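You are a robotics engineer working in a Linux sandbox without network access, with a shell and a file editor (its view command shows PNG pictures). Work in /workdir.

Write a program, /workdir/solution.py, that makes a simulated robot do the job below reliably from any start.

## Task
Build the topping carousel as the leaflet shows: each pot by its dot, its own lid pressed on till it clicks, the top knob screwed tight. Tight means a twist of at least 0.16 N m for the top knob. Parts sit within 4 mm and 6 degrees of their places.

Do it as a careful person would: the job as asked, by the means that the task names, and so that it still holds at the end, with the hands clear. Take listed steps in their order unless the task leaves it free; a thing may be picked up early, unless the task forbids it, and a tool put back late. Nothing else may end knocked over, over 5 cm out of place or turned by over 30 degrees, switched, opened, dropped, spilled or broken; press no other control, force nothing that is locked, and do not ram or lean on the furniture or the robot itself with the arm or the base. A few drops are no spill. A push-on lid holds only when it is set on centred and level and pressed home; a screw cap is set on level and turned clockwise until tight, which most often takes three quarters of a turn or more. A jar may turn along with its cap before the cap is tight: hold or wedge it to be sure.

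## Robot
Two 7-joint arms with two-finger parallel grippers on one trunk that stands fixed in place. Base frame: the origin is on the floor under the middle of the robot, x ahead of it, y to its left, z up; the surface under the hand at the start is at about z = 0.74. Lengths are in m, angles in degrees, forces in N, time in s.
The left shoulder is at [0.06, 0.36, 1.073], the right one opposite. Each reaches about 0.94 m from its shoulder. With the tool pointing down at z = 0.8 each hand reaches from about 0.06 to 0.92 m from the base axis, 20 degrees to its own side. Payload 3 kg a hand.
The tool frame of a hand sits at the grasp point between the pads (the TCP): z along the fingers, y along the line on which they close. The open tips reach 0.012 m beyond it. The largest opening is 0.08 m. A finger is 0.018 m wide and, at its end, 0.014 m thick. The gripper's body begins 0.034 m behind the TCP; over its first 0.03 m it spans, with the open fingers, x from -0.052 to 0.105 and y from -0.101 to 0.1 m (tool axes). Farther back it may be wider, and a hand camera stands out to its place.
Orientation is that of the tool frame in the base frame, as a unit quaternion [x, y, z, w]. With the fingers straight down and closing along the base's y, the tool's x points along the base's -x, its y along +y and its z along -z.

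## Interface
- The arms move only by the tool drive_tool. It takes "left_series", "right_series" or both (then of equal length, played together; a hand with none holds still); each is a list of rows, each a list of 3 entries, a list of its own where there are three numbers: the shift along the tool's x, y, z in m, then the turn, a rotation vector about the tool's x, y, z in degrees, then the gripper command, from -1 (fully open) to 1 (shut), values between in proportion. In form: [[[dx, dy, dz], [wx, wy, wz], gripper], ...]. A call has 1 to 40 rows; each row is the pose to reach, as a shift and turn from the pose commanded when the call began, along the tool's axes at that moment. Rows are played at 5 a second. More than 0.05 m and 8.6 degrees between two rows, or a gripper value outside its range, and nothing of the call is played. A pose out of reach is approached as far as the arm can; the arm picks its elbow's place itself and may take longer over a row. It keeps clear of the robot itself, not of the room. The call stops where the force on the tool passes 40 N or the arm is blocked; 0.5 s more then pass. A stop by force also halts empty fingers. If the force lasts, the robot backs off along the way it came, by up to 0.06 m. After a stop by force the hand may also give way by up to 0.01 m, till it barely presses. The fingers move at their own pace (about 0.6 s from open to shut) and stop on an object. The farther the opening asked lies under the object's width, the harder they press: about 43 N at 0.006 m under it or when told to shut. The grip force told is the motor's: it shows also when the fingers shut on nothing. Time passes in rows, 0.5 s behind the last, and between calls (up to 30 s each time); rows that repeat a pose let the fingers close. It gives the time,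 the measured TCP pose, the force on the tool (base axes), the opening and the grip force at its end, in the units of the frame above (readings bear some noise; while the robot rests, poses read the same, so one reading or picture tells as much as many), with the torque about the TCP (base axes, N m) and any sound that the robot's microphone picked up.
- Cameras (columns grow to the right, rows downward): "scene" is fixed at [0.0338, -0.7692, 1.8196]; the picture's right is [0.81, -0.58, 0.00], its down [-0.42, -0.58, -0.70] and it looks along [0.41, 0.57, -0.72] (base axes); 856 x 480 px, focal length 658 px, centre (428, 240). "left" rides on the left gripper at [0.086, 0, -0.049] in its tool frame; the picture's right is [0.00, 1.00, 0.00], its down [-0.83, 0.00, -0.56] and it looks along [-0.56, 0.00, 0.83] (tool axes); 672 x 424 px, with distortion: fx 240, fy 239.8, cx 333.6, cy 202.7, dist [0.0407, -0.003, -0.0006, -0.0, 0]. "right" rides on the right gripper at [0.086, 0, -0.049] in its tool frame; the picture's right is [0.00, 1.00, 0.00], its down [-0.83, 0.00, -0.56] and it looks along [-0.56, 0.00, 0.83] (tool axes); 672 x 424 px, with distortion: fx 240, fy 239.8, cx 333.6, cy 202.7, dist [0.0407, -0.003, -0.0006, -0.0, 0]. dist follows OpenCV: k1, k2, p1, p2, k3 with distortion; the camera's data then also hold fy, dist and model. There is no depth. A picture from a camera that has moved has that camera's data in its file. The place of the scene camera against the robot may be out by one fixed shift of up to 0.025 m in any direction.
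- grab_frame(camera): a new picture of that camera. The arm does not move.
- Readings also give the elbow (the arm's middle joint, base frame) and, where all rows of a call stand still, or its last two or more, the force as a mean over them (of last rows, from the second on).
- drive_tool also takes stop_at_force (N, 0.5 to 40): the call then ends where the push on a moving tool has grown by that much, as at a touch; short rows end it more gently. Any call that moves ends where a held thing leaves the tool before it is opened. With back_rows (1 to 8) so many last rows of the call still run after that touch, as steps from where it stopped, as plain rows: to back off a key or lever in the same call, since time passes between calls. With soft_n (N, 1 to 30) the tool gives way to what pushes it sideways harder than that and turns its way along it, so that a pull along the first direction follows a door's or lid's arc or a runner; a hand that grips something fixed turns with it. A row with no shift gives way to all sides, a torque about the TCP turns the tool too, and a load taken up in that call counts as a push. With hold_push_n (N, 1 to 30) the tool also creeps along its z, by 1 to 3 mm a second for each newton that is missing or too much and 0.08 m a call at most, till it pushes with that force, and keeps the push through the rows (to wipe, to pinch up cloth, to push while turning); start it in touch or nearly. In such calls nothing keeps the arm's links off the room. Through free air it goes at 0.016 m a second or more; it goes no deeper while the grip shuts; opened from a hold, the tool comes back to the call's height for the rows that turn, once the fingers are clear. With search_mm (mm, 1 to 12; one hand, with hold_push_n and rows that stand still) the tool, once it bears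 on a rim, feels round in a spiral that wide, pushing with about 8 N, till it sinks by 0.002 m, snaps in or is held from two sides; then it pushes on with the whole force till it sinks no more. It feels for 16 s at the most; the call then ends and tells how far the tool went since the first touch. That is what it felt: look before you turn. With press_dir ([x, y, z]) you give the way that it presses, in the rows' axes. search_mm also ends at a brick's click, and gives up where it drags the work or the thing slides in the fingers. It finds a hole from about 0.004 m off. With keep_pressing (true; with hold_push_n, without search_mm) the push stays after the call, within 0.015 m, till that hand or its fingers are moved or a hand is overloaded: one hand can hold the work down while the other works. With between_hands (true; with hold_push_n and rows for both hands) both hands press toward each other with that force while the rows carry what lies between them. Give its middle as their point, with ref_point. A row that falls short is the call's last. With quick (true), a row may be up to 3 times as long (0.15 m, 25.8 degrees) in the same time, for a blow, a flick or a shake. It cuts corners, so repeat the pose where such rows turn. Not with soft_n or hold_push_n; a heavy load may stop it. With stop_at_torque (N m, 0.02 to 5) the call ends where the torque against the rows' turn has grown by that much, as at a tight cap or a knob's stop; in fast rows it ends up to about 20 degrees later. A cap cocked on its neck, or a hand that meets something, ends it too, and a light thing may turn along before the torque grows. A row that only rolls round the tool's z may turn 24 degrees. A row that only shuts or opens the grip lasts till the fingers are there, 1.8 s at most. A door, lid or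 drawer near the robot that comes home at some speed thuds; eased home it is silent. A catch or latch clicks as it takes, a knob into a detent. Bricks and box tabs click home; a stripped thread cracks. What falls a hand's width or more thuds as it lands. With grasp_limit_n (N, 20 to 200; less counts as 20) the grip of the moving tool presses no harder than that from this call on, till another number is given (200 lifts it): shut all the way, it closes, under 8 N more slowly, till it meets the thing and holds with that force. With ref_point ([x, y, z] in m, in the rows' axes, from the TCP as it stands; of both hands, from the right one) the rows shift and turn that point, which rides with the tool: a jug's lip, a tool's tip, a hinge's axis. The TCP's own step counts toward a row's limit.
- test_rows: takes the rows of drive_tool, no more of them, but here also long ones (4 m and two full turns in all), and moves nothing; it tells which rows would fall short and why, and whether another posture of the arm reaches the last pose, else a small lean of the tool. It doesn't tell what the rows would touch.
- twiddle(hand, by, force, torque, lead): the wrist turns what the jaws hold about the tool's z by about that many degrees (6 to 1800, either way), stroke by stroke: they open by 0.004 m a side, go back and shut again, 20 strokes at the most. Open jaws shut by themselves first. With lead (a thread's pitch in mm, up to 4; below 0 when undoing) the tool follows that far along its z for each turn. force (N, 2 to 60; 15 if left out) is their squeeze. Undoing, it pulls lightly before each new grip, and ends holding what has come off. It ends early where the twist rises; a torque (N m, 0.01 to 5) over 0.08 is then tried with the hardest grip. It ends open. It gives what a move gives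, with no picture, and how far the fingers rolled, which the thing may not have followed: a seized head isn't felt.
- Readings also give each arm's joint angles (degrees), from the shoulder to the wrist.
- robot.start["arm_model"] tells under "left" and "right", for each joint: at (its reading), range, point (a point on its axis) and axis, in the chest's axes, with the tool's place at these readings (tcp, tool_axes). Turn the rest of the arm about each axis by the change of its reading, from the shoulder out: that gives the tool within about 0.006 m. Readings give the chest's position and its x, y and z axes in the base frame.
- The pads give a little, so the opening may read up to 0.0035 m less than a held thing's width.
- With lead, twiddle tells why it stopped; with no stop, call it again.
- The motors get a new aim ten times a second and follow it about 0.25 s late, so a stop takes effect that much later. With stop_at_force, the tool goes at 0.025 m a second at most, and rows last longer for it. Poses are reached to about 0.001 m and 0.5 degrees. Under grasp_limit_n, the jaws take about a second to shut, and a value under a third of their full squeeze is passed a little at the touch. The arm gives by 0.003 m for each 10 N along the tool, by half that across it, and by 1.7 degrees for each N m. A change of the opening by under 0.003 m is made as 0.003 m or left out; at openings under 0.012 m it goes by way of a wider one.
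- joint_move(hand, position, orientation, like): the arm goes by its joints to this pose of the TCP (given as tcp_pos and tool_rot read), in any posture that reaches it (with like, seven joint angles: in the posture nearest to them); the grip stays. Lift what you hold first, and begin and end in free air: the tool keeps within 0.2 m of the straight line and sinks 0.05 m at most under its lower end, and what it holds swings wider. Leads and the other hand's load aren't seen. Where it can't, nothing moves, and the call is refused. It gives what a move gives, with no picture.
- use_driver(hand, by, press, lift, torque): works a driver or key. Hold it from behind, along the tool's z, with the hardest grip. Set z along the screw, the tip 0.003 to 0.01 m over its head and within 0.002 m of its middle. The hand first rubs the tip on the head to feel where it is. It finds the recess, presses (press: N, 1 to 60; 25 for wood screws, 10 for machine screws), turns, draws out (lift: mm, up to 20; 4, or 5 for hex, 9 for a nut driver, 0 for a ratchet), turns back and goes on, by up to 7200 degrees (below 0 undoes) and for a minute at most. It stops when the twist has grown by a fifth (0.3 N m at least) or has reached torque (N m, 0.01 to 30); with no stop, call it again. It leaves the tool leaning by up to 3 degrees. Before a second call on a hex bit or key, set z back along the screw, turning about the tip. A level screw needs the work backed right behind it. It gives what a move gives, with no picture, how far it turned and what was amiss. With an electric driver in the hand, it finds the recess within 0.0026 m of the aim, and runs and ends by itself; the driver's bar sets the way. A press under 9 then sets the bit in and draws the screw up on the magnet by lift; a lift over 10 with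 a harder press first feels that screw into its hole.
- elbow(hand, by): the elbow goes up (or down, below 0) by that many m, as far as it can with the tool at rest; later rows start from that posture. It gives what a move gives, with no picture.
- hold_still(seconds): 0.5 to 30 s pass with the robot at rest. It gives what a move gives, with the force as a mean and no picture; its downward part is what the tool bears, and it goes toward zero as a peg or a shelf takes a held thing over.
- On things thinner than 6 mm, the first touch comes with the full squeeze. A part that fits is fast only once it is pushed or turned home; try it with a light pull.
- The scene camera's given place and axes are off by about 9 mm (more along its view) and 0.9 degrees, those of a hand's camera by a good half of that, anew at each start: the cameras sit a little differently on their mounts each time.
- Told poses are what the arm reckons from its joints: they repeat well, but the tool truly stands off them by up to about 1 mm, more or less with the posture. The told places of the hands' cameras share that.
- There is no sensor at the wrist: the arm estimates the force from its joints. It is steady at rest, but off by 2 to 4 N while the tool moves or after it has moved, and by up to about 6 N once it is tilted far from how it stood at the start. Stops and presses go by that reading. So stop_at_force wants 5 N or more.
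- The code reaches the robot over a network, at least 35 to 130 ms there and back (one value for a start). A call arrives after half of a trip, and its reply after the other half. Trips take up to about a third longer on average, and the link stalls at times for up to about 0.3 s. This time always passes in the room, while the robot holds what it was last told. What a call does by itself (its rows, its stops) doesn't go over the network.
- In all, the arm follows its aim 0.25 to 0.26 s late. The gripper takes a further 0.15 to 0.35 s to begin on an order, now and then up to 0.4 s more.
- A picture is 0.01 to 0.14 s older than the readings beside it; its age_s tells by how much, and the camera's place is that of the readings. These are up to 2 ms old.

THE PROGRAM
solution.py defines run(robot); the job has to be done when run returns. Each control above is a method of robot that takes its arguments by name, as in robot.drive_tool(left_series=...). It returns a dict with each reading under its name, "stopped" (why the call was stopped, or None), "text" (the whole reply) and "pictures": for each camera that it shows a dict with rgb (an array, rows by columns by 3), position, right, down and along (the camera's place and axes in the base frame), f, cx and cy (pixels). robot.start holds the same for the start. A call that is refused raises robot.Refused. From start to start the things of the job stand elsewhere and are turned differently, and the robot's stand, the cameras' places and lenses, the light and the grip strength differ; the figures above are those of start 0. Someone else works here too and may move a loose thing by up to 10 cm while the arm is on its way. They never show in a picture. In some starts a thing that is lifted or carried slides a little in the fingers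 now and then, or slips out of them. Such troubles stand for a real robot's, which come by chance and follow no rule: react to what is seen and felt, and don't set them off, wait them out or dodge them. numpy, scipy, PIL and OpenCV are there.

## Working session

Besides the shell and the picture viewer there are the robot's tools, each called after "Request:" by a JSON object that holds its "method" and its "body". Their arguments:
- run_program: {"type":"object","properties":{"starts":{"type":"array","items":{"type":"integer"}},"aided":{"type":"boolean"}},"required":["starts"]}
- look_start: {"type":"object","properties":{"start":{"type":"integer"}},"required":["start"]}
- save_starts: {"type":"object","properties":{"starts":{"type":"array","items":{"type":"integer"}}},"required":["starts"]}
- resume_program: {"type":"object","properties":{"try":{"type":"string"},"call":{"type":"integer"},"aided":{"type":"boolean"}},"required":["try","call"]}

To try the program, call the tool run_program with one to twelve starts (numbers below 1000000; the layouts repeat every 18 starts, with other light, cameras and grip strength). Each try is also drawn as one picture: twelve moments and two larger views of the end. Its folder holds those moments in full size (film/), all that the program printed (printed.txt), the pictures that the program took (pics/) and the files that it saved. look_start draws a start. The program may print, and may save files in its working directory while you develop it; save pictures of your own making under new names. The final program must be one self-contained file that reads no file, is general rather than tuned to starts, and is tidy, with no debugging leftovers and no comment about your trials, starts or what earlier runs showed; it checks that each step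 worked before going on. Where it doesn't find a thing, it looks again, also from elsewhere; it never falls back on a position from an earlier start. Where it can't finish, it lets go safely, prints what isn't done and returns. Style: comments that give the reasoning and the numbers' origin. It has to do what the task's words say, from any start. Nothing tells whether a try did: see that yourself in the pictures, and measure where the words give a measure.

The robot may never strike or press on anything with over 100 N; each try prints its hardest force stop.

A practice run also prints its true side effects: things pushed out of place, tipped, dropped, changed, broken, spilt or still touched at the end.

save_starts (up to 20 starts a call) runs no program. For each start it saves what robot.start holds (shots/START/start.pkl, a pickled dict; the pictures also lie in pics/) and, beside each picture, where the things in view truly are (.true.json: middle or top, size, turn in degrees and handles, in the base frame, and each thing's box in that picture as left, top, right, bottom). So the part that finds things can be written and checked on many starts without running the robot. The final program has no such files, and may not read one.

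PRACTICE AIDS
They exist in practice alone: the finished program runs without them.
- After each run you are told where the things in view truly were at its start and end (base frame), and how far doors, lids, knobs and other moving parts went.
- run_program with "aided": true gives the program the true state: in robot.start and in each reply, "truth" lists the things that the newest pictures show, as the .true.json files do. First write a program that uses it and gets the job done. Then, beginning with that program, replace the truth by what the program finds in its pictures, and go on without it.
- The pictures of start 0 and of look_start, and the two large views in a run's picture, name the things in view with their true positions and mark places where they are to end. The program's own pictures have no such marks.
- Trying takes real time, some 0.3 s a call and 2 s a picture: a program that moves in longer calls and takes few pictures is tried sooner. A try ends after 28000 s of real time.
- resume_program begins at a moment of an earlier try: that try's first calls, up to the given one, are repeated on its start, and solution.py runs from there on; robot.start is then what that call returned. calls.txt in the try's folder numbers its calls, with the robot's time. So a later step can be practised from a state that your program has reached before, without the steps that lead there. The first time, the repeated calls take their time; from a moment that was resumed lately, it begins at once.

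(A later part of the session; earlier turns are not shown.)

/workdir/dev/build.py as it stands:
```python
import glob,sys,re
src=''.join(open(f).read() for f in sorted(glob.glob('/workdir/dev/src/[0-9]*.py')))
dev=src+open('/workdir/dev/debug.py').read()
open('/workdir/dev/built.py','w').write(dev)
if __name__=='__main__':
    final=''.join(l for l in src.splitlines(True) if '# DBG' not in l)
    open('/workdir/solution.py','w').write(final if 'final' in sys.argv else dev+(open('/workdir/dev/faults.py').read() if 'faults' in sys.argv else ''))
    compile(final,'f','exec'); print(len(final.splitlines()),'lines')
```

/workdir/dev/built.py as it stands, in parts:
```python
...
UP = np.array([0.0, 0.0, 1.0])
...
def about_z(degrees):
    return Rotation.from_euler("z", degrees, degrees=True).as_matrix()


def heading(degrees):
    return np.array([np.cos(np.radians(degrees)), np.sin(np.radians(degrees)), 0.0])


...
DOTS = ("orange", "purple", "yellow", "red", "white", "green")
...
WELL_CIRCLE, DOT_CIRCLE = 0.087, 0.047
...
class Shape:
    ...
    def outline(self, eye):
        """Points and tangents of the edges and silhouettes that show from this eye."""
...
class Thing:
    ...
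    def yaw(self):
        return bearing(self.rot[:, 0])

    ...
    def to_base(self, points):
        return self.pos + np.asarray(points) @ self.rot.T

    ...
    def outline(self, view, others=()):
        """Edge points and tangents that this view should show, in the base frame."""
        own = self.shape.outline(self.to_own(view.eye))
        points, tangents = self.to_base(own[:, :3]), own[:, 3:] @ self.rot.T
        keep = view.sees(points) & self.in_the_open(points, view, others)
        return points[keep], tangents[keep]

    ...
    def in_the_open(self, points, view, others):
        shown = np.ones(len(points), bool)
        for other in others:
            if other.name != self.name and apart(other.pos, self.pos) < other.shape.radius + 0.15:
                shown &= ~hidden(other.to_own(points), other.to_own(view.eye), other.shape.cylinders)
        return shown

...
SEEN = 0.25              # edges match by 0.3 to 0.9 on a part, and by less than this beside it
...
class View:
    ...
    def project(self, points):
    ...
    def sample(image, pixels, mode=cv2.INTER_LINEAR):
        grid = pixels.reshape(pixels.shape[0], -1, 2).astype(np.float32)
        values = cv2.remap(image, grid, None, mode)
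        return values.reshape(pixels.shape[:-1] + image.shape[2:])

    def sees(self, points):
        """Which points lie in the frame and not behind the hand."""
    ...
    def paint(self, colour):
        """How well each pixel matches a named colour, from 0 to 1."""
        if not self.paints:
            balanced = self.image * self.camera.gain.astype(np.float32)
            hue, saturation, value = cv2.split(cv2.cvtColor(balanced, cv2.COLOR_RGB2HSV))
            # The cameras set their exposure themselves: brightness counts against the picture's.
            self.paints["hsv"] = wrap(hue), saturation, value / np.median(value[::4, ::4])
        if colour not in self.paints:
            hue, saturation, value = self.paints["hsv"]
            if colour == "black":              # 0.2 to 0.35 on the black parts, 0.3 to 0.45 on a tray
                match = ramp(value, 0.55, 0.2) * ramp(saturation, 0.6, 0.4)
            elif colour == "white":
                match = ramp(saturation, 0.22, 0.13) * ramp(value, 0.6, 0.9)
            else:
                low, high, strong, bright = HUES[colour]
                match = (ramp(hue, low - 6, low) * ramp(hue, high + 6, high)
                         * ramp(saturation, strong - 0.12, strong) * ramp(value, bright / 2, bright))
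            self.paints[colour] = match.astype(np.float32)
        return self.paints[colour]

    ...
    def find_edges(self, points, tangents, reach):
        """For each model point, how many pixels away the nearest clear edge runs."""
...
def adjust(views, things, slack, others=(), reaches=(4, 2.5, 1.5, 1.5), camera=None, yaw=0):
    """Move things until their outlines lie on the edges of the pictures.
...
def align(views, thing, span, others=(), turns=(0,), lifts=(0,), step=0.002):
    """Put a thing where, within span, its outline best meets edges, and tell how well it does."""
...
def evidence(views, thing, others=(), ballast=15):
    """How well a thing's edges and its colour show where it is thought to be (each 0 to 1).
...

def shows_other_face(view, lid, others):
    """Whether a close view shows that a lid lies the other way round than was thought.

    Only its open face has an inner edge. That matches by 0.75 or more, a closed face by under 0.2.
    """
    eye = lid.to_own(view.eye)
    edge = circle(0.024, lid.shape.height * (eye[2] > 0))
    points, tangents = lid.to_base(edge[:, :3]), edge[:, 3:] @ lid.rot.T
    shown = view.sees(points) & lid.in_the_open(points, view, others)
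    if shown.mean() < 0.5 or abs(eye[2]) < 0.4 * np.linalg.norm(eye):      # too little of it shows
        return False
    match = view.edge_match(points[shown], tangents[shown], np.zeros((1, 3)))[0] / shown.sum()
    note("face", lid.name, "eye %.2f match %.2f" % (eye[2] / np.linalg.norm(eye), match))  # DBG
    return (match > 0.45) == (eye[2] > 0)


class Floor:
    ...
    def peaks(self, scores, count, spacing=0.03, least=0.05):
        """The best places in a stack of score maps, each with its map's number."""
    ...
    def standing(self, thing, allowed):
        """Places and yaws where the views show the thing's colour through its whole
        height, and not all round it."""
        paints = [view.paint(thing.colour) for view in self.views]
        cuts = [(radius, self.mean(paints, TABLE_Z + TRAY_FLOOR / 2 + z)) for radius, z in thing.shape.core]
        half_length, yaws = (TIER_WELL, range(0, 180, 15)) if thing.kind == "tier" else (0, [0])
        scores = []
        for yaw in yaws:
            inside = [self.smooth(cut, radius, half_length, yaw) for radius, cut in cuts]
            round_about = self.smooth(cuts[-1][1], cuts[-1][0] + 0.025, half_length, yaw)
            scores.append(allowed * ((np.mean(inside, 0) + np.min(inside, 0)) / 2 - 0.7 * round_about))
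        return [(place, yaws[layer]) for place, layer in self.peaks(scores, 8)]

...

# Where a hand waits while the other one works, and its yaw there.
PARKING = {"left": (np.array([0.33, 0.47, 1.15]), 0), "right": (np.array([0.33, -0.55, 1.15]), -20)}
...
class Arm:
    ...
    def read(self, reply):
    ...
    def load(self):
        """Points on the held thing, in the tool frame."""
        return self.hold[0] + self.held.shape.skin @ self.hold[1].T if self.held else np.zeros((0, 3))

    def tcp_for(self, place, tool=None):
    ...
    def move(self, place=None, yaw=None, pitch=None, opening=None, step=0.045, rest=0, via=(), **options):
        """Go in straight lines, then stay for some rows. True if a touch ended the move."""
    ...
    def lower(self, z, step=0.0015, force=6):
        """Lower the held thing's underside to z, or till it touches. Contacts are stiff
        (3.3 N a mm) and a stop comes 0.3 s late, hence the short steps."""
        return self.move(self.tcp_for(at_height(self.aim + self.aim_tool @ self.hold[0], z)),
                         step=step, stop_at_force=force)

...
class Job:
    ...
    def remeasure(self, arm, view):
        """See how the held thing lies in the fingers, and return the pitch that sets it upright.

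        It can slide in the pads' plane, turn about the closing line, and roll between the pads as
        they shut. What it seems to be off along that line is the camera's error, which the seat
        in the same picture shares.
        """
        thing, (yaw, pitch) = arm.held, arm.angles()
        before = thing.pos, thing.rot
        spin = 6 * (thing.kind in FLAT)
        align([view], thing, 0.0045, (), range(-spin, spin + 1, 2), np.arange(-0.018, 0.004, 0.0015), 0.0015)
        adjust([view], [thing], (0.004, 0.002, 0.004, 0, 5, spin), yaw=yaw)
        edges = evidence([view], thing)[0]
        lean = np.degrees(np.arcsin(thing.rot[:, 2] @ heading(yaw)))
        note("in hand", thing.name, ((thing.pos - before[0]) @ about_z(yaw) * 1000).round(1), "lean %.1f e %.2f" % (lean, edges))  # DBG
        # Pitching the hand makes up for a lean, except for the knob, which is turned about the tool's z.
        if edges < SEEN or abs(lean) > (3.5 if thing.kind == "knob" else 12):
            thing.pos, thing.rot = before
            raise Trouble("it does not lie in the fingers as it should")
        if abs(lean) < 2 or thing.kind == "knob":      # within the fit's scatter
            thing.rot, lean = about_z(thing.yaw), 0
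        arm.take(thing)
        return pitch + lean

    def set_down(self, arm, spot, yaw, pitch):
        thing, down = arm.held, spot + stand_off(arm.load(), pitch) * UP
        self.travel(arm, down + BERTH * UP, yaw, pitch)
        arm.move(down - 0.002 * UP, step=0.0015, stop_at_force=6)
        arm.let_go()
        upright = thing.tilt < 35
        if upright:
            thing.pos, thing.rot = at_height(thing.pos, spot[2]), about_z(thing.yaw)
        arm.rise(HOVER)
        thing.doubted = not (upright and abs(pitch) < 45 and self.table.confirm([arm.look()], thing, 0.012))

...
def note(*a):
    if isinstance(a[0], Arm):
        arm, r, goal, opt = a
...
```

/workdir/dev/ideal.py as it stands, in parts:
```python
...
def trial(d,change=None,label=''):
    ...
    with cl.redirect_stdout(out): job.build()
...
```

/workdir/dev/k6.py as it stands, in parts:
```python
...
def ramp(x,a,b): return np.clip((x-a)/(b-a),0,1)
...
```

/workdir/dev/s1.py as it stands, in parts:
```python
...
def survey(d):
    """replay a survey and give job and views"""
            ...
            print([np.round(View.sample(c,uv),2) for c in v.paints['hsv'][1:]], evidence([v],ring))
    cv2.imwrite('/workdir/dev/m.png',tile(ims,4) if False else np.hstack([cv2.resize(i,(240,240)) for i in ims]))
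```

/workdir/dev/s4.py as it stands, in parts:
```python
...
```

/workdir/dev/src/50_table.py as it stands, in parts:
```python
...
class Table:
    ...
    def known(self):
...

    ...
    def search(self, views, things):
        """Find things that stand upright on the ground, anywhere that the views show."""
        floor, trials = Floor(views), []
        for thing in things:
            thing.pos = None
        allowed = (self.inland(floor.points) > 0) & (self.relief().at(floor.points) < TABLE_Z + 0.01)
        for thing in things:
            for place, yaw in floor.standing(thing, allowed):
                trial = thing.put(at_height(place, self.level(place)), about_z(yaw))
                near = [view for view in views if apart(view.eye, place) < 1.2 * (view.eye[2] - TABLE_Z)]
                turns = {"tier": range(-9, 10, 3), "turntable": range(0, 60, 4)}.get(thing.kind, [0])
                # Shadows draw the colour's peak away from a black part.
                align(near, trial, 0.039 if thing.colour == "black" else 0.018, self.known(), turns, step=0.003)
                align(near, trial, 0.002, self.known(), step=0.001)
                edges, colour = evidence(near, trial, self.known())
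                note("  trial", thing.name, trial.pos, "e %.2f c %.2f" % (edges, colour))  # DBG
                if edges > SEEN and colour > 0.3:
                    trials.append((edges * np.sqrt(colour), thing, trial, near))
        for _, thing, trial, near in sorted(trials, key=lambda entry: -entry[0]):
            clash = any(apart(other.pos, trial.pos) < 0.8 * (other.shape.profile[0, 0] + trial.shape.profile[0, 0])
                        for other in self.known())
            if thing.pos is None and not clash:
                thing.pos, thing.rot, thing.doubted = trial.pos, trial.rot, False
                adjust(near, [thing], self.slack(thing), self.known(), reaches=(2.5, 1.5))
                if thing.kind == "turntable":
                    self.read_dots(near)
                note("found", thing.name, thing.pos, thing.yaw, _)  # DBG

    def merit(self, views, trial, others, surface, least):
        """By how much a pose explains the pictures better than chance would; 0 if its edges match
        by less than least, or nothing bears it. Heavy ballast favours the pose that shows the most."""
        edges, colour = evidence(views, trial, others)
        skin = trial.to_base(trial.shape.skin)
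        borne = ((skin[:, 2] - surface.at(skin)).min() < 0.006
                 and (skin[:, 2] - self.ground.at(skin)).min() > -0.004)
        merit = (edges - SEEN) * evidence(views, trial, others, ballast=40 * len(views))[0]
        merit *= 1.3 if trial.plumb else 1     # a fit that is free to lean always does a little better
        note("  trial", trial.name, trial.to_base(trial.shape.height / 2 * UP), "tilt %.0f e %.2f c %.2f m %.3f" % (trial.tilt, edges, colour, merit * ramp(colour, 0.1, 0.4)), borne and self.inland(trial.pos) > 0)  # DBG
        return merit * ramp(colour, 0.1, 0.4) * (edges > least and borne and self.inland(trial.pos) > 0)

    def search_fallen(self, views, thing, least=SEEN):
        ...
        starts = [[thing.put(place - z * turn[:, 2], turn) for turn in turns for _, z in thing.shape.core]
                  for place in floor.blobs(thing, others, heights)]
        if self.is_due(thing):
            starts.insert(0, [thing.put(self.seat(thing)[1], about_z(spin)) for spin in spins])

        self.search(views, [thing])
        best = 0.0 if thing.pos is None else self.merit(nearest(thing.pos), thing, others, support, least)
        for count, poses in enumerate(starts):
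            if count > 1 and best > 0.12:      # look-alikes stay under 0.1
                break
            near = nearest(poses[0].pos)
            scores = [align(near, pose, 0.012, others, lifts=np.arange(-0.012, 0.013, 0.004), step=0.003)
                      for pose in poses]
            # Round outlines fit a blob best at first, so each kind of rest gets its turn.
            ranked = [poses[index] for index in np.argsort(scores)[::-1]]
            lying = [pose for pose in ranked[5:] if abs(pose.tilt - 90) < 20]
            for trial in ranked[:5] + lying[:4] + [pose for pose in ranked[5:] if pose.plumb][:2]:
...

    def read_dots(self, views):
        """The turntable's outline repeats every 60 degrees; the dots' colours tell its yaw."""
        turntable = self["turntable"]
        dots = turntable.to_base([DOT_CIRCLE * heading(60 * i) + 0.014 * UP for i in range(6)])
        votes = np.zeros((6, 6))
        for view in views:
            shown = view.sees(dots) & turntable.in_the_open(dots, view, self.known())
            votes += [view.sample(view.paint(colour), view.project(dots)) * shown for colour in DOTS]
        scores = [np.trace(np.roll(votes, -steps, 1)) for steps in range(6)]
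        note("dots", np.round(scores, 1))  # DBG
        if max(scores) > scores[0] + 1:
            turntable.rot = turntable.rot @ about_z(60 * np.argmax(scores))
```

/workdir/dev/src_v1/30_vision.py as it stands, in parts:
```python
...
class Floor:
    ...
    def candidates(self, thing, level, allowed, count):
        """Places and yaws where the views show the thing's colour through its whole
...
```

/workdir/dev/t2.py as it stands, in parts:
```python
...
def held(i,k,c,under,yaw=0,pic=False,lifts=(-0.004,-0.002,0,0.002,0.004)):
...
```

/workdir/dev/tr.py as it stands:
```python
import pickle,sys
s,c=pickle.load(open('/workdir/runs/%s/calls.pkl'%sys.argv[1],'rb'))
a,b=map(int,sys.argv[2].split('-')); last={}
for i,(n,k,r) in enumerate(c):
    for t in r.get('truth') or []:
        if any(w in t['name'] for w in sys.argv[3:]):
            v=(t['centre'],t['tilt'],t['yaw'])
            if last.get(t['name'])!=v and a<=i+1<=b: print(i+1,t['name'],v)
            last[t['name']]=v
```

```bash
cd /workdir/dev; cat > /tmp/e3.py <<'EOF'
import sys; sys.path.insert(0,'/workdir/dev'); from sub import sub
sub(5, '''        """By how much a pose explains the pictures better than chance would; 0 if its edges match
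        by less than least, or nothing bears it. Heavy ballast favours the pose that shows the most."""
''', '''        """By how much a pose explains the pictures better than chance would; 0 if its edges
        match by less than least, or if nothing bears it."""
''')
sub(5, """        merit = (edges - SEEN) * evidence(views, trial, others, ballast=40 * len(views))[0]
        merit *= 1.3 if trial.plumb else 1     # a fit that is free to lean always does a little better
""", """        # Heavy ballast favours the pose that shows the most.
        merit = ((snugness(views, trial, others) - SEEN)
                 * evidence(views, trial, others, ballast=40 * len(views))[0])
        if trial.tilt < 0.01:                  # a fit that is free to lean always does a little better
            merit *= 1.25
""")
sub(5, """best > 0.12:      # look-alikes stay under 0.1""", """best > 0.11:      # look-alikes stay under 0.08""")
sub(3, '''def shows_other_face(''', '''def snugness(views, thing, others):
    """The share of a fitted outline that has an edge within a pixel. A wrong pose on the right
    blob has edges running near its outline too, but two or three pixels off."""
    hits, count = 0.0, 15
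    for view in views:
        points, tangents = thing.outline(view, others)
        if len(points) >= 8:
            offset, _, weight = view.find_edges(points, tangents, 2.5)
            hits, count = hits + weight @ np.exp(-offset ** 2), count + len(points)
    return hits / count


def shows_other_face(''')
# black
sub(3, """match = ramp(value, 0.55, 0.2) * ramp(saturation, 0.6, 0.4)""", """match = ramp(value, 0.7, 0.25) * ramp(saturation, 0.6, 0.4)""")
sub(3, """        return [(place, yaws[layer]) for place, layer in self.peaks(scores, 8)]""",
"""        # Every shadow on a tray looks black, so the black parts need more candidates.
        count = 24 if thing.colour == "black" else 8
        return [(place, yaws[layer]) for place, layer in self.peaks(scores, count)]""")
sub(5, """trials.append((edges * np.sqrt(colour), thing, trial, near))""", """trials.append(((edges - 0.15) * np.sqrt(colour), thing, trial, near))""")
# dots
old=open('/workdir/dev/src/50_table.py').read(); i=old.index('    def read_dots')
new=old[:i]+'''    def read_dots(self, views):
        """Check the turntable's yaw by the colours of its dots: its outline repeats every
        60 degrees, and its rim and hub match at any yaw."""
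        turntable, turns = self["turntable"], np.arange(0, 360, 4)
        track = turntable.to_base([DOT_CIRCLE * heading(turn) + 0.014 * UP for turn in turns])
        votes = np.zeros((len(DOTS), len(turns)))
        for view in views:
            shown = view.sees(track) & turntable.in_the_open(track, view, self.known())
            votes += [view.sample(view.paint(colour), view.project(track)) * shown for colour in DOTS]
        # Neighbouring dots lie 15 steps apart, and each is 5 steps wide.
        scores = sum(np.roll(vote, step - 15 * index)
                     for index, vote in enumerate(votes) for step in range(-2, 3)) / 5
        note("dots", round(scores[0], 1), turns[scores.argmax()], round(scores.max(), 1))  # DBG
        if scores.max() > scores[0] + 1:
            turntable.rot = turntable.rot @ about_z(turns[scores.argmax()])
            align(views, turntable, 0.003, self.known(), range(-8, 9, 2), step=0.001)
            adjust(views, [turntable], (0.004, 0.004, 0, 0, 0, 5), self.known())

'''
open('/workdir/dev/src/50_table.py','w').write(new)
print(repr(old[-200:]))
EOF
python3 /tmp/e3.py; tail -c 300 src/50_table.py | cat -A | tail -5; head -3 src/60_job.py; cat s1.py; ls /workdir/runs | tail -30
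```

```text
'steps, 1)) for steps in range(6)]\n        note("dots", np.round(scores, 1))  # DBG\n        if max(scores) > scores[0] + 1:\n            turntable.rot = turntable.rot @ about_z(60 * np.argmax(scores))\n\n'
        if scores.max() > scores[0] + 1:$
            turntable.rot = turntable.rot @ about_z(turns[scores.argmax()])$
            align(views, turntable, 0.003, self.known(), range(-8, 9, 2), step=0.001)$
            adjust(views, [turntable], (0.004, 0.004, 0, 0, 0, 5), self.known())$
$
# ---------------------------------------------------------------------------- the job

LOOK_HEIGHT = 1.1        # at this height the hand is clear of everything on the table
from lib import *
def survey(d):
    """replay a survey and give job and views"""
    R=Replay(d); built._NOTES.clear(); job=Job(R); got={}
    orig=Table.read_room
    def rr(self,views): got['views']=views; return orig(self,views)
    Table.read_room=rr
    try: job.survey()
    finally: Table.read_room=orig
    return job,got['views']
if __name__=='__main__':
    job,views=survey('/workdir/runs/018_start15')
    ring=job.table['ring'].put(np.array([0.816,0.575,0.744]),np.eye(3))
    ims=[]
    for v in views[7:]:
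        if len(ring.outline(v)[0])>8:
            im=show(v,[ring],scale=3,pad=25); ims.append(im)
            uv=v.project(ring.to_base([[0.015,0,0.012],[0,0.04,0],[-0.04,0,0],[0,-0.04,0]])); v.paint('black')
            print([np.round(View.sample(c,uv),2) for c in v.paints['hsv'][1:]], evidence([v],ring))
    cv2.imwrite('/workdir/dev/m.png',tile(ims,4) if False else np.hstack([cv2.resize(i,(240,240)) for i in ims]))
024_start10
024_start11
024_start12
024_start14
024_start15
024_start9
025_start10
026_start10
027_start18
027_start19
027_start20
027_start21
027_start22
027_start23
028_start19
028_start24
028_start25
028_start26
028_start27
028_start28
029_start29
029_start30
029_start31
029_start32
029_start33
029_start34
030_start35
030_start36
030_start37
030_start38
```

```bash
cd /workdir/dev; cat > /tmp/e4.py <<'EOF'
import sys; sys.path.insert(0,'/workdir/dev'); from sub import sub
sub(6, """        # Pitching the hand makes up for a lean, except for the knob, which is turned about the tool's z.
        if edges < SEEN or abs(lean) > (3.5 if thing.kind == "knob" else 12):
            thing.pos, thing.rot = before
""", """        # A thing that has slid far may have tipped as well, so it has to match clearly.
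        slid = np.linalg.norm(thing.pos - before[0]) > 0.008 or arm.width < arm.span - 0.003
        # Pitching the hand makes up for a lean, except for the knob, which is turned about the tool's z.
        if edges < SEEN + 0.2 * slid or abs(lean) > (3.5 if thing.kind == "knob" else 12):
            thing.pos, thing.rot, thing.doubted = *before, True
""")
sub(4, '''        """Points on the held thing, in the tool frame."""
        return self.hold[0] + self.held.shape.skin @ self.hold[1].T if self.held else np.zeros((0, 3))
''', '''        """Points on the held thing, in the tool frame. One whose pose is in doubt may hang lower."""
        if not self.held:
            return np.zeros((0, 3))
        points = self.hold[0] + self.held.shape.skin @ self.hold[1].T
        return np.vstack([points, points - SAG * self.tool[2]]) if self.held.doubted else points
''')
sub(4, """# Where a hand waits""", """SAG = 0.02               # a thing can slide this far down between the pads before it drops out
# Where a hand waits""")
sub(6, """        arm.move(down - 0.002 * UP, step=0.0015, stop_at_force=6)
""", """        arm.move(down - (0.002 + SAG * thing.doubted) * UP, step=0.0015, stop_at_force=6)
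""")
sub(6, """        upright = thing.tilt < 35
        if upright:""", """        upright = thing.tilt < 35 and not thing.doubted
        if upright:""")
EOF
python3 /tmp/e4.py; python3 build.py; OMP_NUM_THREADS=1 python3 s4.py 030_start36 030_start35 030_start37 030_start38 029_start29 029_start30 029_start31 > /tmp/a.txt 2>&1 & 
cd /workdir/dev; sleep 2; OMP_NUM_THREADS=1 python3 s4.py 029_start32 029_start33 029_start34 028_start24 028_start25 028_start26 028_start27 028_start28 > /tmp/b.txt 2>&1; wait; grep -h missing /tmp/a.txt /tmp/b.txt; grep -h FAILED /tmp/a.txt /tmp/b.txt
```

```text
1901 lines
030_start36 missing [] n 16 worst (2.4, 'green lid') level [] [(0.3749, 'red bottle'), (0.3801, 'green bottle')]
030_start35 missing [] n 16 worst (1.4, 'green bottle') level [] [(0.4061, 'red bottle'), (0.4235, 'green bottle')]
030_start37 missing [] n 16 worst (3.2, 'green bottle') level [] [(0.2206, 'turntable [0.6597'), (0.4303, 'knob [0.7842')]
030_start38 missing [] n 17 worst (2.3, 'green pot') level [] [(0.281, 'foot [0.643'), (0.3627, 'turntable [0.6051')]
029_start29 missing [] n 16 worst (2.4, 'red bottle') level [] [(0.2874, 'turntable [0.6116'), (0.3898, 'green bottle')]
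029_start30 missing [] n 16 worst (1.6, 'foot') level [] [(0.2552, 'turntable [0.6094'), (0.4198, 'green bottle')]
029_start31 missing [] n 17 worst (2.7, 'red lid') level [] [(0.4309, 'foot [0.6624'), (0.4544, 'turntable [0.6531')]
029_start32 missing [] n 16 worst (2.5, 'red bottle') level [] [(0.1942, 'turntable [0.6081'), (0.3401, 'foot [0.6032')]
029_start33 missing [] n 16 worst (2.0, 'green bottle') level [] [(0.357, 'red bottle'), (0.4048, 'green bottle')]
029_start34 missing [] n 16 worst (55.4, 'ring') level [] [(0.2509, 'foot [0.5936'), (0.2653, 'turntable [0.6082')]
028_start24 missing [] n 16 worst (1.9, 'green lid') level [] [(0.3601, 'green bottle'), (0.4102, 'foot [0.6716')]
028_start25 missing [] n 16 worst (2.0, 'spacer') level [] [(0.2696, 'turntable [0.609'), (0.3985, 'green bottle')]
028_start26 missing [] n 16 worst (2.1, 'red bottle') level [] [(0.3401, 'green bottle'), (0.3845, 'turntable [0.6533')]
028_start27 missing [] n 16 worst (1.4, 'red bottle') level [] [(0.3017, 'turntable [0.6051'), (0.3996, 'green bottle')]
028_start28 missing [] n 16 worst (3.0, 'red lid') level [] [(0.4401, 'foot [0.6438'), (0.4572, 'turntable [0.6504')]
```

```bash
cd /workdir/dev; cat > /tmp/q.py <<'EOF'
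import sys; sys.path.insert(0,'/workdir/dev')
from s1 import *
job,views=survey('/workdir/runs/029_start34')
print('\n'.join(l for l in built._NOTES if 'ring' in l or 'dots' in l))
EOF
python3 /tmp/q.py; python3 tr.py 029_start34 0-60 ring | head -20; grep -n "ring" ../runs/029_start34/notes.txt | head -30
```

```text
  0    0.0 dots 0 60 9.5
  0    0.0 dots 43.9 0 43.9
  0    0.0   trial ring [0.776 0.659 0.744] e 0.68 c 0.95
  0    0.0   trial ring [0.456 0.77  0.74 ] e 0.16 c 0.39
  0    0.0   trial ring [0.776 0.553 0.744] e 0.42 c 0.19
  0    0.0   trial ring [0.61  0.034 0.744] e 0.33 c 0.18
  0    0.0   trial ring [0.772 0.543 0.744] e 0.48 c 0.04
  0    0.0   trial ring [ 0.516 -0.043  0.744] e 0.44 c 0.02
  0    0.0   trial ring [0.507 0.406 0.744] e 0.21 c 0.53
  0    0.0   trial ring [ 0.684 -0.129  0.744] e 0.60 c 0.00
  0    0.0   trial ring [0.777 0.659 0.744] e 0.68 c 0.94
  0    0.0   trial ring [0.649 0.592 0.744] e 0.39 c 0.00
  0    0.0   trial ring [0.656 0.597 0.744] e 0.33 c 0.43
  0    0.0   trial ring [0.684 0.561 0.744] e 0.31 c 0.00
  0    0.0   trial ring [0.776 0.659 0.744] e 0.68 c 0.95
  0    0.0   trial ring [0.685 0.039 0.744] e 0.48 c 0.04
  0    0.0   trial ring [0.602 0.609 0.744] e 0.35 c 0.25
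  0    0.0   trial ring [0.772 0.434 0.744] e 0.46 c 0.04
  0    0.0   trial ring [0.769 0.436 0.744] e 0.43 c 0.04
  0    0.0   trial ring [0.659 0.429 0.744] e 0.59 c 0.00
  0    0.0   trial ring [0.772 0.544 0.744] e 0.48 c 0.04
  0    0.0   trial ring [ 0.687 -0.045  0.744] e 0.44 c 0.01
  0    0.0   trial ring [0.601 0.609 0.744] e 0.36 c 0.27
  0    0.0   trial ring [0.772 0.438 0.744] e 0.46 c 0.05
  0    0.0   trial ring [0.437 0.771 0.74 ] e 0.25 c 0.42
  0    0.0   trial ring [ 0.683 -0.129  0.744] e 0.60 c 0.00
  0    0.0 found ring [0.7773 0.6599 0.7427] 5.721e-17 0.5206
1 bearing ring ([0.778, 0.66, 0.75], 0, -28.0)
38 bearing ring ([0.744, 0.615, 0.75], 0, -28.0)
55 bearing ring ([0.743, 0.614, 0.75], 0, -28.0)
56 bearing ring ([0.598, 0.231, 0.95], 0, -28.0)
58 bearing ring ([0.599, 0.233, 0.936], 3, -28.0)
59 bearing ring ([0.6, 0.233, 0.907], 3, -28.0)
60 bearing ring ([0.6, 0.233, 0.819], 3, -28.0)
63: 35   69.0   trial ring [0.777 0.659 0.744] e 0.67 c 0.80
64: 35   69.0   trial ring [0.78  0.563 0.744] e 0.24 c 0.38
65: 35   69.0   trial ring [0.456 0.77  0.74 ] e 0.16 c 0.34
66: 35   69.0   trial ring [0.732 0.58  0.744] e 0.06 c 0.48
67: 35   69.0   trial ring [0.62  0.034 0.744] e 0.28 c 0.21
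68: 35   69.0   trial ring [0.678 0.596 0.744] e -0.02 c 0.59
69: 35   69.0   trial ring [ 0.528 -0.025  0.744] e 0.16 c 0.26
70: 35   69.0   trial ring [0.775 0.648 0.744] e 0.25 c 0.79
221: 35   69.0 found ring [0.7773 0.66   0.7427] 5.337e-17 0.6006
227: 35   69.0 ===== ring 
228: 35   69.0 grip ring None
229: 35   69.0 grip ring (2.14, 'left', 10.0, 0.0, 1.0, 10.0)
230: 35   69.0 grip ring (0.01, 'left', 10.0, -40.0, 0.0, 10.0)
231: 35   69.0 grip ring (3.75, 'left', -30.0, 20.0, 1.0, -120.0)
234: 37   85.5 confirm ring [0.7773 0.6603 0.743 ] [ 0.4  0.6 -1. ] yaw -0.0 tilt 0.0 e 0.63 c 0.48
236: 39   89.1 confirm ring [0.7747 0.6596 0.7441] [-2.6 -0.7  0.1] yaw -0.0 tilt 0.0 e 0.19 c 0.01
237: 39   89.1 TROUBLE ring something has been moved
240: 41   93.2 ===== ring find
241: 41   93.2 find ring
249: 48  109.3   trial ring [0.747 0.624 0.744] e 0.31 c 0.75
250: 48  109.3   trial ring [0.785 0.586 0.744] e 0.07 c 0.68
251: 48  109.3   trial ring [0.727 0.602 0.744] e 0.11 c 0.74
252: 48  109.3   trial ring [0.733 0.579 0.744] e 0.04 c 0.66
253: 48  109.3   trial ring [0.669 0.656 0.744] e 0.03 c 0.29
254: 48  109.3   trial ring [0.425 0.762 0.74 ] e -0.04 c 0.01
255: 48  109.3   trial ring [0.691 0.637 0.744] e 0.07 c 0.42
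256: 48  109.3   trial ring [0.628 0.66  0.744] e 0.09 c 0.27
257: 48  109.3 found ring [0.7466 0.6242 0.7436] 8.741e-17 0.2668
258: 48  109.3   trial ring [0.7466 0.6242 0.7436] tilt 0 e 0.30 c 0.76 m 0.210
259: 48  109.3   trial ring [0.7989 0.5913 0.7347] tilt 93 e 0.13 c 0.42 m 0.054
```

Request:
{"method": "run_program", "body": {"starts": [39,40,41,42,43,44], "aided": true}}

```text
start 39: the program ran to its end; ended at 1084 s after 401 calls; force stops 0; side effects: none; picture: runs/031_start39/film.png
truly, at the start (base frame, m): marble foot middle [0.622, 0.141, 0.829], turned -159.0 degrees; bearing ring middle [0.546, 0.661, 0.746], turned -24.0 degrees; turntable middle [0.606, 0.408, 0.764], turned -90.0 degrees; salsa pot middle [0.603, -0.144, 0.765], turned -90.0 degrees; sour cream pot middle [0.685, -0.046, 0.765], turned -27.0 degrees; guacamole pot middle [0.405, -0.107, 0.761], turned 116.0 degrees; cheese dip pot middle [0.685, -0.144, 0.765], turned -90.0 degrees; pickled onion pot middle [0.595, -0.053, 0.765], turned -107.0 degrees; sweet corn pot middle [0.521, -0.144, 0.765], turned -90.0 degrees; bottle tier middle [0.773, 0.39, 0.759], turned -90.0 degrees; red sauce bottle middle [0.779, -0.328, 0.789], turned -128.0 degrees; green sauce bottle middle [0.89, 0.042, 0.785], turned -79.0 degrees; red lid middle [0.521, -0.308, 0.751], turned -90.0 degrees; white lid middle [0.603, -0.226, 0.751], turned -90.0 degrees; green lid middle [0.685, -0.308, 0.751], turned -90.0 degrees; orange lid middle [0.521, -0.226, 0.751], turned -90.0 degrees
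truly, at the end (base frame, m): marble foot middle [0.622, 0.141, 0.829], turned -159.0 degrees; turntable middle [0.622, 0.141, 0.796], turned -88.0 degrees; salsa pot middle [0.625, 0.055, 0.802], turned -89.0 degrees; sour cream pot middle [0.698, 0.101, 0.802], turned -25.0 degrees; cheese dip pot middle [0.619, 0.227, 0.802], turned -127.0 degrees; spacer column middle [0.623, 0.141, 0.846], turned 85.0 degrees; bottle tier middle [0.623, 0.141, 0.89], turned -94.0 degrees; red sauce bottle middle [0.627, 0.194, 0.925], turned -128.0 degrees; green sauce bottle middle [0.618, 0.087, 0.925], turned -39.0 degrees; red lid middle [0.625, 0.055, 0.82], turned -160.0 degrees; white lid middle [0.698, 0.101, 0.82], turned -87.0 degrees; green lid middle [0.695, 0.187, 0.82], turned 11.0 degrees; orange lid middle [0.619, 0.227, 0.82], turned -49.0 degrees; purple lid middle [0.546, 0.181, 0.82], turned -87.0 degrees; yellow lid middle [0.549, 0.096, 0.82], turned -96.0 degrees; top knob middle [0.622, 0.141, 0.921], turned -39.0 degrees
green lid: it did not click
The carousel is built.

start 40: the program ran to its end; ended at 1104 s after 391 calls; force stops 0; side effects: none; picture: runs/031_start40/film.png
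truly, at the start (base frame, m): marble foot middle [0.632, -0.001, 0.829], turned -91.0 degrees; bearing ring middle [0.571, 0.584, 0.746], turned -179.0 degrees; turntable middle [0.594, 0.288, 0.764], turned -87.0 degrees; salsa pot middle [0.603, -0.244, 0.765], turned -90.0 degrees; sour cream pot middle [0.71, -0.168, 0.765], turned -86.0 degrees; guacamole pot middle [0.521, -0.162, 0.765], turned -90.0 degrees; cheese dip pot middle [0.685, -0.244, 0.765], turned -90.0 degrees; pickled onion pot middle [0.603, -0.162, 0.765], turned -90.0 degrees; sweet corn pot middle [0.438, -0.185, 0.761], turned -77.0 degrees; spacer column middle [0.707, 0.597, 0.77], turned -87.0 degrees; bottle tier middle [0.762, 0.279, 0.759], turned -87.0 degrees; red sauce bottle middle [0.926, -0.226, 0.785], turned 46.0 degrees; green sauce bottle middle [0.916, -0.147, 0.785], turned 89.0 degrees; red lid middle [0.539, -0.514, 0.747], turned -56.0 degrees; white lid middle [0.603, -0.326, 0.751], turned -90.0 degrees; green lid middle [0.659, -0.507, 0.747], turned 161.0 degrees
truly, at the end (base frame, m): marble foot middle [0.632, -0.001, 0.829], turned -91.0 degrees; turntable middle [0.632, 0.0, 0.796], turned -81.0 degrees; salsa pot middle [0.646, -0.085, 0.802], turned -91.0 degrees; sour cream pot middle [0.712, -0.031, 0.802], turned -82.0 degrees; guacamole pot middle [0.699, 0.054, 0.802], turned -151.0 degrees; cheese dip pot middle [0.618, 0.085, 0.802], turned -82.0 degrees; sweet corn pot middle [0.564, -0.054, 0.802], turned -61.0 degrees; spacer column middle [0.631, -0.001, 0.846], turned -91.0 degrees; bottle tier middle [0.632, 0.0, 0.89], turned -82.0 degrees; red sauce bottle middle [0.625, 0.052, 0.925], turned 26.0 degrees; green sauce bottle middle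 [0.64, -0.055, 0.925], turned 168.0 degrees; red lid middle [0.646, -0.085, 0.82], turned -56.0 degrees; white lid middle [0.712, -0.031, 0.82], turned -89.0 degrees; green lid middle [0.699, 0.054, 0.82], turned -176.0 degrees; orange lid middle [0.618, 0.085, 0.82], turned -67.0 degrees; purple lid middle [0.551, 0.031, 0.82], turned -88.0 degrees
green pot: it slipped out of the fingers
yellow lid: something has been moved
tier: it slipped out of the fingers
The carousel is built.

start 41: the program ran to its end; ended at 1144 s after 397 calls; force stops 0; side effects: none; picture: runs/031_start41/film.png
truly, at the start (base frame, m): marble foot middle [0.613, 0.324, 0.829], turned 160.0 degrees; bearing ring middle [0.715, 0.874, 0.746], turned 90.0 degrees; turntable middle [0.606, 0.608, 0.764], turned -90.0 degrees; salsa pot middle [0.603, 0.056, 0.765], turned -90.0 degrees; sour cream pot middle [0.704, 0.128, 0.765], turned 105.0 degrees; guacamole pot middle [0.411, 0.139, 0.761], turned -154.0 degrees; cheese dip pot middle [0.685, 0.056, 0.765], turned -90.0 degrees; pickled onion pot middle [0.59, 0.153, 0.765], turned -67.0 degrees; sweet corn pot middle [0.521, 0.056, 0.765], turned -90.0 degrees; spacer column middle [0.536, 0.847, 0.77], turned -41.0 degrees; bottle tier middle [0.773, 0.59, 0.759], turned -90.0 degrees; red sauce bottle middle [0.78, 0.228, 0.785], turned 65.0 degrees; green sauce bottle middle [0.867, 0.039, 0.785], turned 170.0 degrees; red lid middle [0.554, -0.224, 0.747], turned -92.0 degrees; white lid middle [0.603, -0.026, 0.751], turned -90.0 degrees; green lid middle [0.685, -0.108, 0.751], turned -90.0 degrees
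truly, at the end (base frame, m): turntable middle [0.613, 0.324, 0.796], turned -95.0 degrees; salsa pot middle [0.607, 0.237, 0.802], turned -94.0 degrees; sour cream pot middle [0.685, 0.275, 0.802], turned 102.0 degrees; cheese dip pot middle [0.62, 0.41, 0.802], turned -128.0 degrees; pickled onion pot middle [0.542, 0.373, 0.802], turned -10.0 degrees; bottle tier middle [0.613, 0.324, 0.89], turned -96.0 degrees; red sauce bottle middle [0.619, 0.378, 0.925], turned 64.0 degrees; green sauce bottle middle [0.607, 0.27, 0.925], turned -150.0 degrees; red lid middle [0.607, 0.237, 0.82], turned -51.0 degrees; white lid middle [0.685, 0.275, 0.82], turned -83.0 degrees; green lid middle [0.691, 0.362, 0.82], turned -130.0 degrees; orange lid middle [0.62, 0.41, 0.82], turned -40.0 degrees; purple lid middle [0.542, 0.373, 0.82], turned -85.0 degrees; yellow lid middle [0.536, 0.287, 0.82], turned -109.0 degrees; top knob middle [0.613, 0.324, 0.921], turned 23.0 degrees
orange pot: it slipped out of the fingers
orange pot: it slipped out of the fingers
spacer: it slipped out of the fingers
The carousel is built.

start 42: the program ran to its end; ended at 1003 s after 365 calls; force stops 0; side effects: none; picture: runs/031_start42/film.png
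truly, at the start (base frame, m): marble foot middle [0.668, 0.275, 0.829], turned 17.0 degrees; bearing ring middle [0.815, 0.693, 0.75], turned -92.0 degrees; turntable middle [0.649, 0.559, 0.764], turned -92.0 degrees; salsa pot middle [0.653, 0.006, 0.765], turned -90.0 degrees; sour cream pot middle [0.778, 0.1, 0.765], turned 150.0 degrees; guacamole pot middle [0.571, 0.088, 0.765], turned -90.0 degrees; cheese dip pot middle [0.735, 0.006, 0.765], turned -90.0 degrees; pickled onion pot middle [0.653, 0.088, 0.765], turned -90.0 degrees; sweet corn pot middle [0.571, 0.006, 0.765], turned -90.0 degrees; spacer column middle [0.606, 0.83, 0.77], turned -86.0 degrees; bottle tier middle [0.816, 0.535, 0.759], turned -92.0 degrees; red sauce bottle middle [0.631, -0.139, 0.789], turned -178.0 degrees; green sauce bottle middle [0.871, 0.211, 0.785], turned -59.0 degrees; red lid middle [0.571, -0.158, 0.751], turned -90.0 degrees; white lid middle [0.653, -0.076, 0.751], turned -90.0 degrees; green lid middle [0.814, -0.161, 0.751], turned 97.0 degrees
truly, at the end (base frame, m): turntable middle [0.668, 0.275, 0.796], turned -95.0 degrees; salsa pot middle [0.66, 0.19, 0.802], turned -83.0 degrees; sour cream pot middle [0.738, 0.225, 0.802], turned 148.0 degrees; guacamole pot middle [0.747, 0.312, 0.802], turned -92.0 degrees; cheese dip pot middle [0.676, 0.361, 0.802], turned -62.0 degrees; pickled onion pot middle [0.598, 0.325, 0.802], turned -92.0 degrees; sweet corn pot middle [0.59, 0.239, 0.802], turned -96.0 degrees; spacer column middle [0.669, 0.274, 0.846], turned -86.0 degrees; bottle tier middle [0.668, 0.274, 0.89], turned -96.0 degrees; red sauce bottle middle [0.674, 0.327, 0.925], turned -178.0 degrees; green sauce bottle middle [0.663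, 0.22, 0.925], turned -50.0 degrees; red lid middle [0.66, 0.19, 0.82], turned -139.0 degrees; white lid middle [0.738, 0.225, 0.82], turned -128.0 degrees; green lid middle [0.747, 0.312, 0.82], turned 99.0 degrees; orange lid middle [0.676, 0.361, 0.82], turned -159.0 degrees; purple lid middle [0.598, 0.325, 0.82], turned 169.0 degrees
The carousel is built.

start 43: the program ran to its end; ended at 1072 s after 379 calls; force stops 0; side effects: none; picture: runs/031_start43/film.png
truly, at the start (base frame, m): marble foot middle [0.599, 0.333, 0.829], turned 15.0 degrees; bearing ring middle [0.563, 0.88, 0.746], turned -6.0 degrees; turntable middle [0.606, 0.608, 0.764], turned -90.0 degrees; salsa pot middle [0.597, 0.06, 0.765], turned -91.0 degrees; sour cream pot middle [0.68, 0.141, 0.765], turned -91.0 degrees; guacamole pot middle [0.5, 0.155, 0.765], turned -76.0 degrees; cheese dip pot middle [0.679, 0.059, 0.765], turned -91.0 degrees; pickled onion pot middle [0.598, 0.142, 0.765], turned -91.0 degrees; sweet corn pot middle [0.515, 0.061, 0.765], turned -91.0 degrees; spacer column middle [0.369, 0.795, 0.77], turned -62.0 degrees; bottle tier middle [0.773, 0.59, 0.759], turned -90.0 degrees; red sauce bottle middle [0.777, 0.121, 0.789], turned 117.0 degrees; green sauce bottle middle [0.776, 0.228, 0.785], turned 135.0 degrees; red lid middle [0.513, -0.103, 0.751], turned -91.0 degrees; white lid middle [0.596, -0.022, 0.751], turned -91.0 degrees; green lid middle [0.763, -0.186, 0.747], turned 154.0 degrees
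truly, at the end (base frame, m): turntable middle [0.599, 0.333, 0.796], turned -95.0 degrees; sour cream pot middle [0.67, 0.284, 0.802], turned -153.0 degrees; guacamole pot middle [0.676, 0.37, 0.802], turned -79.0 degrees; pickled onion pot middle [0.528, 0.382, 0.802], turned -95.0 degrees; sweet corn pot middle [0.521, 0.296, 0.802], turned -30.0 degrees; bottle tier middle [0.599, 0.332, 0.89], turned -93.0 degrees; red sauce bottle middle [0.601, 0.387, 0.925], turned 117.0 degrees; green sauce bottle middle [0.595, 0.278, 0.925], turned 136.0 degrees; red lid middle [0.591, 0.246, 0.82], turned -71.0 degrees; white lid middle [0.67, 0.284, 0.82], turned -90.0 degrees; green lid middle [0.676, 0.37, 0.82], turned 155.0 degrees; orange lid middle [0.605, 0.419, 0.82], turned -52.0 degrees; purple lid middle [0.528, 0.382, 0.82], turned -92.0 degrees; yellow lid middle [0.521, 0.296, 0.82], turned 168.0 degrees; top knob middle [0.599, 0.333, 0.921], turned 180.0 degrees
yellow pot: something has been moved
The carousel is built.

start 44: the program ran to its end; ended at 1049 s after 375 calls; force stops 0; side effects: none; picture: runs/031_start44/film.png
truly, at the start (base frame, m): marble foot middle [0.682, 0.302, 0.829], turned -89.0 degrees; bearing ring middle [0.644, 0.838, 0.746], turned -174.0 degrees; turntable middle [0.656, 0.558, 0.764], turned -90.0 degrees; salsa pot middle [0.653, 0.006, 0.765], turned -90.0 degrees; sour cream pot middle [0.746, 0.103, 0.765], turned -143.0 degrees; guacamole pot middle [0.408, 0.163, 0.761], turned 165.0 degrees; cheese dip pot middle [0.735, 0.006, 0.765], turned -90.0 degrees; pickled onion pot middle [0.653, 0.088, 0.765], turned -90.0 degrees; sweet corn pot middle [0.571, 0.006, 0.765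], turned -90.0 degrees; spacer column middle [0.468, 0.695, 0.77], turned -168.0 degrees; bottle tier middle [0.823, 0.54, 0.759], turned -90.0 degrees; red sauce bottle middle [0.53, 0.275, 0.785], turned -27.0 degrees; green sauce bottle middle [0.913, 0.203, 0.785], turned 117.0 degrees; red lid middle [0.59, -0.297, 0.747], turned -50.0 degrees; white lid middle [0.653, -0.076, 0.751], turned -90.0 degrees; green lid middle [0.735, -0.158, 0.751], turned -90.0 degrees
truly, at the end (base frame, m): turntable middle [0.682, 0.303, 0.796], turned -94.0 degrees; sour cream pot middle [0.755, 0.254, 0.802], turned -146.0 degrees; guacamole pot middle [0.761, 0.34, 0.802], turned 162.0 degrees; cheese dip pot middle [0.688, 0.388, 0.802], turned 147.0 degrees; pickled onion pot middle [0.611, 0.351, 0.802], turned -93.0 degrees; sweet corn pot middle [0.603, 0.266, 0.802], turned -96.0 degrees; bottle tier middle [0.682, 0.302, 0.89], turned -96.0 degrees; red sauce bottle middle [0.688, 0.356, 0.925], turned -57.0 degrees; green sauce bottle middle [0.676, 0.248, 0.925], turned 127.0 degrees; red lid middle [0.676, 0.217, 0.82], turned -50.0 degrees; white lid middle [0.755, 0.254, 0.82], turned -90.0 degrees; green lid middle [0.761, 0.34, 0.82], turned -91.0 degrees; orange lid middle [0.688, 0.388, 0.82], turned -41.0 degrees; purple lid middle [0.611, 0.351, 0.82], turned -92.0 degrees; yellow lid middle [0.603, 0.266, 0.82], turned -14.0 degrees; top knob middle [0.682, 0.302, 0.921], turned 126.0 degrees
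orange pot: something has been moved
The carousel is built.
```

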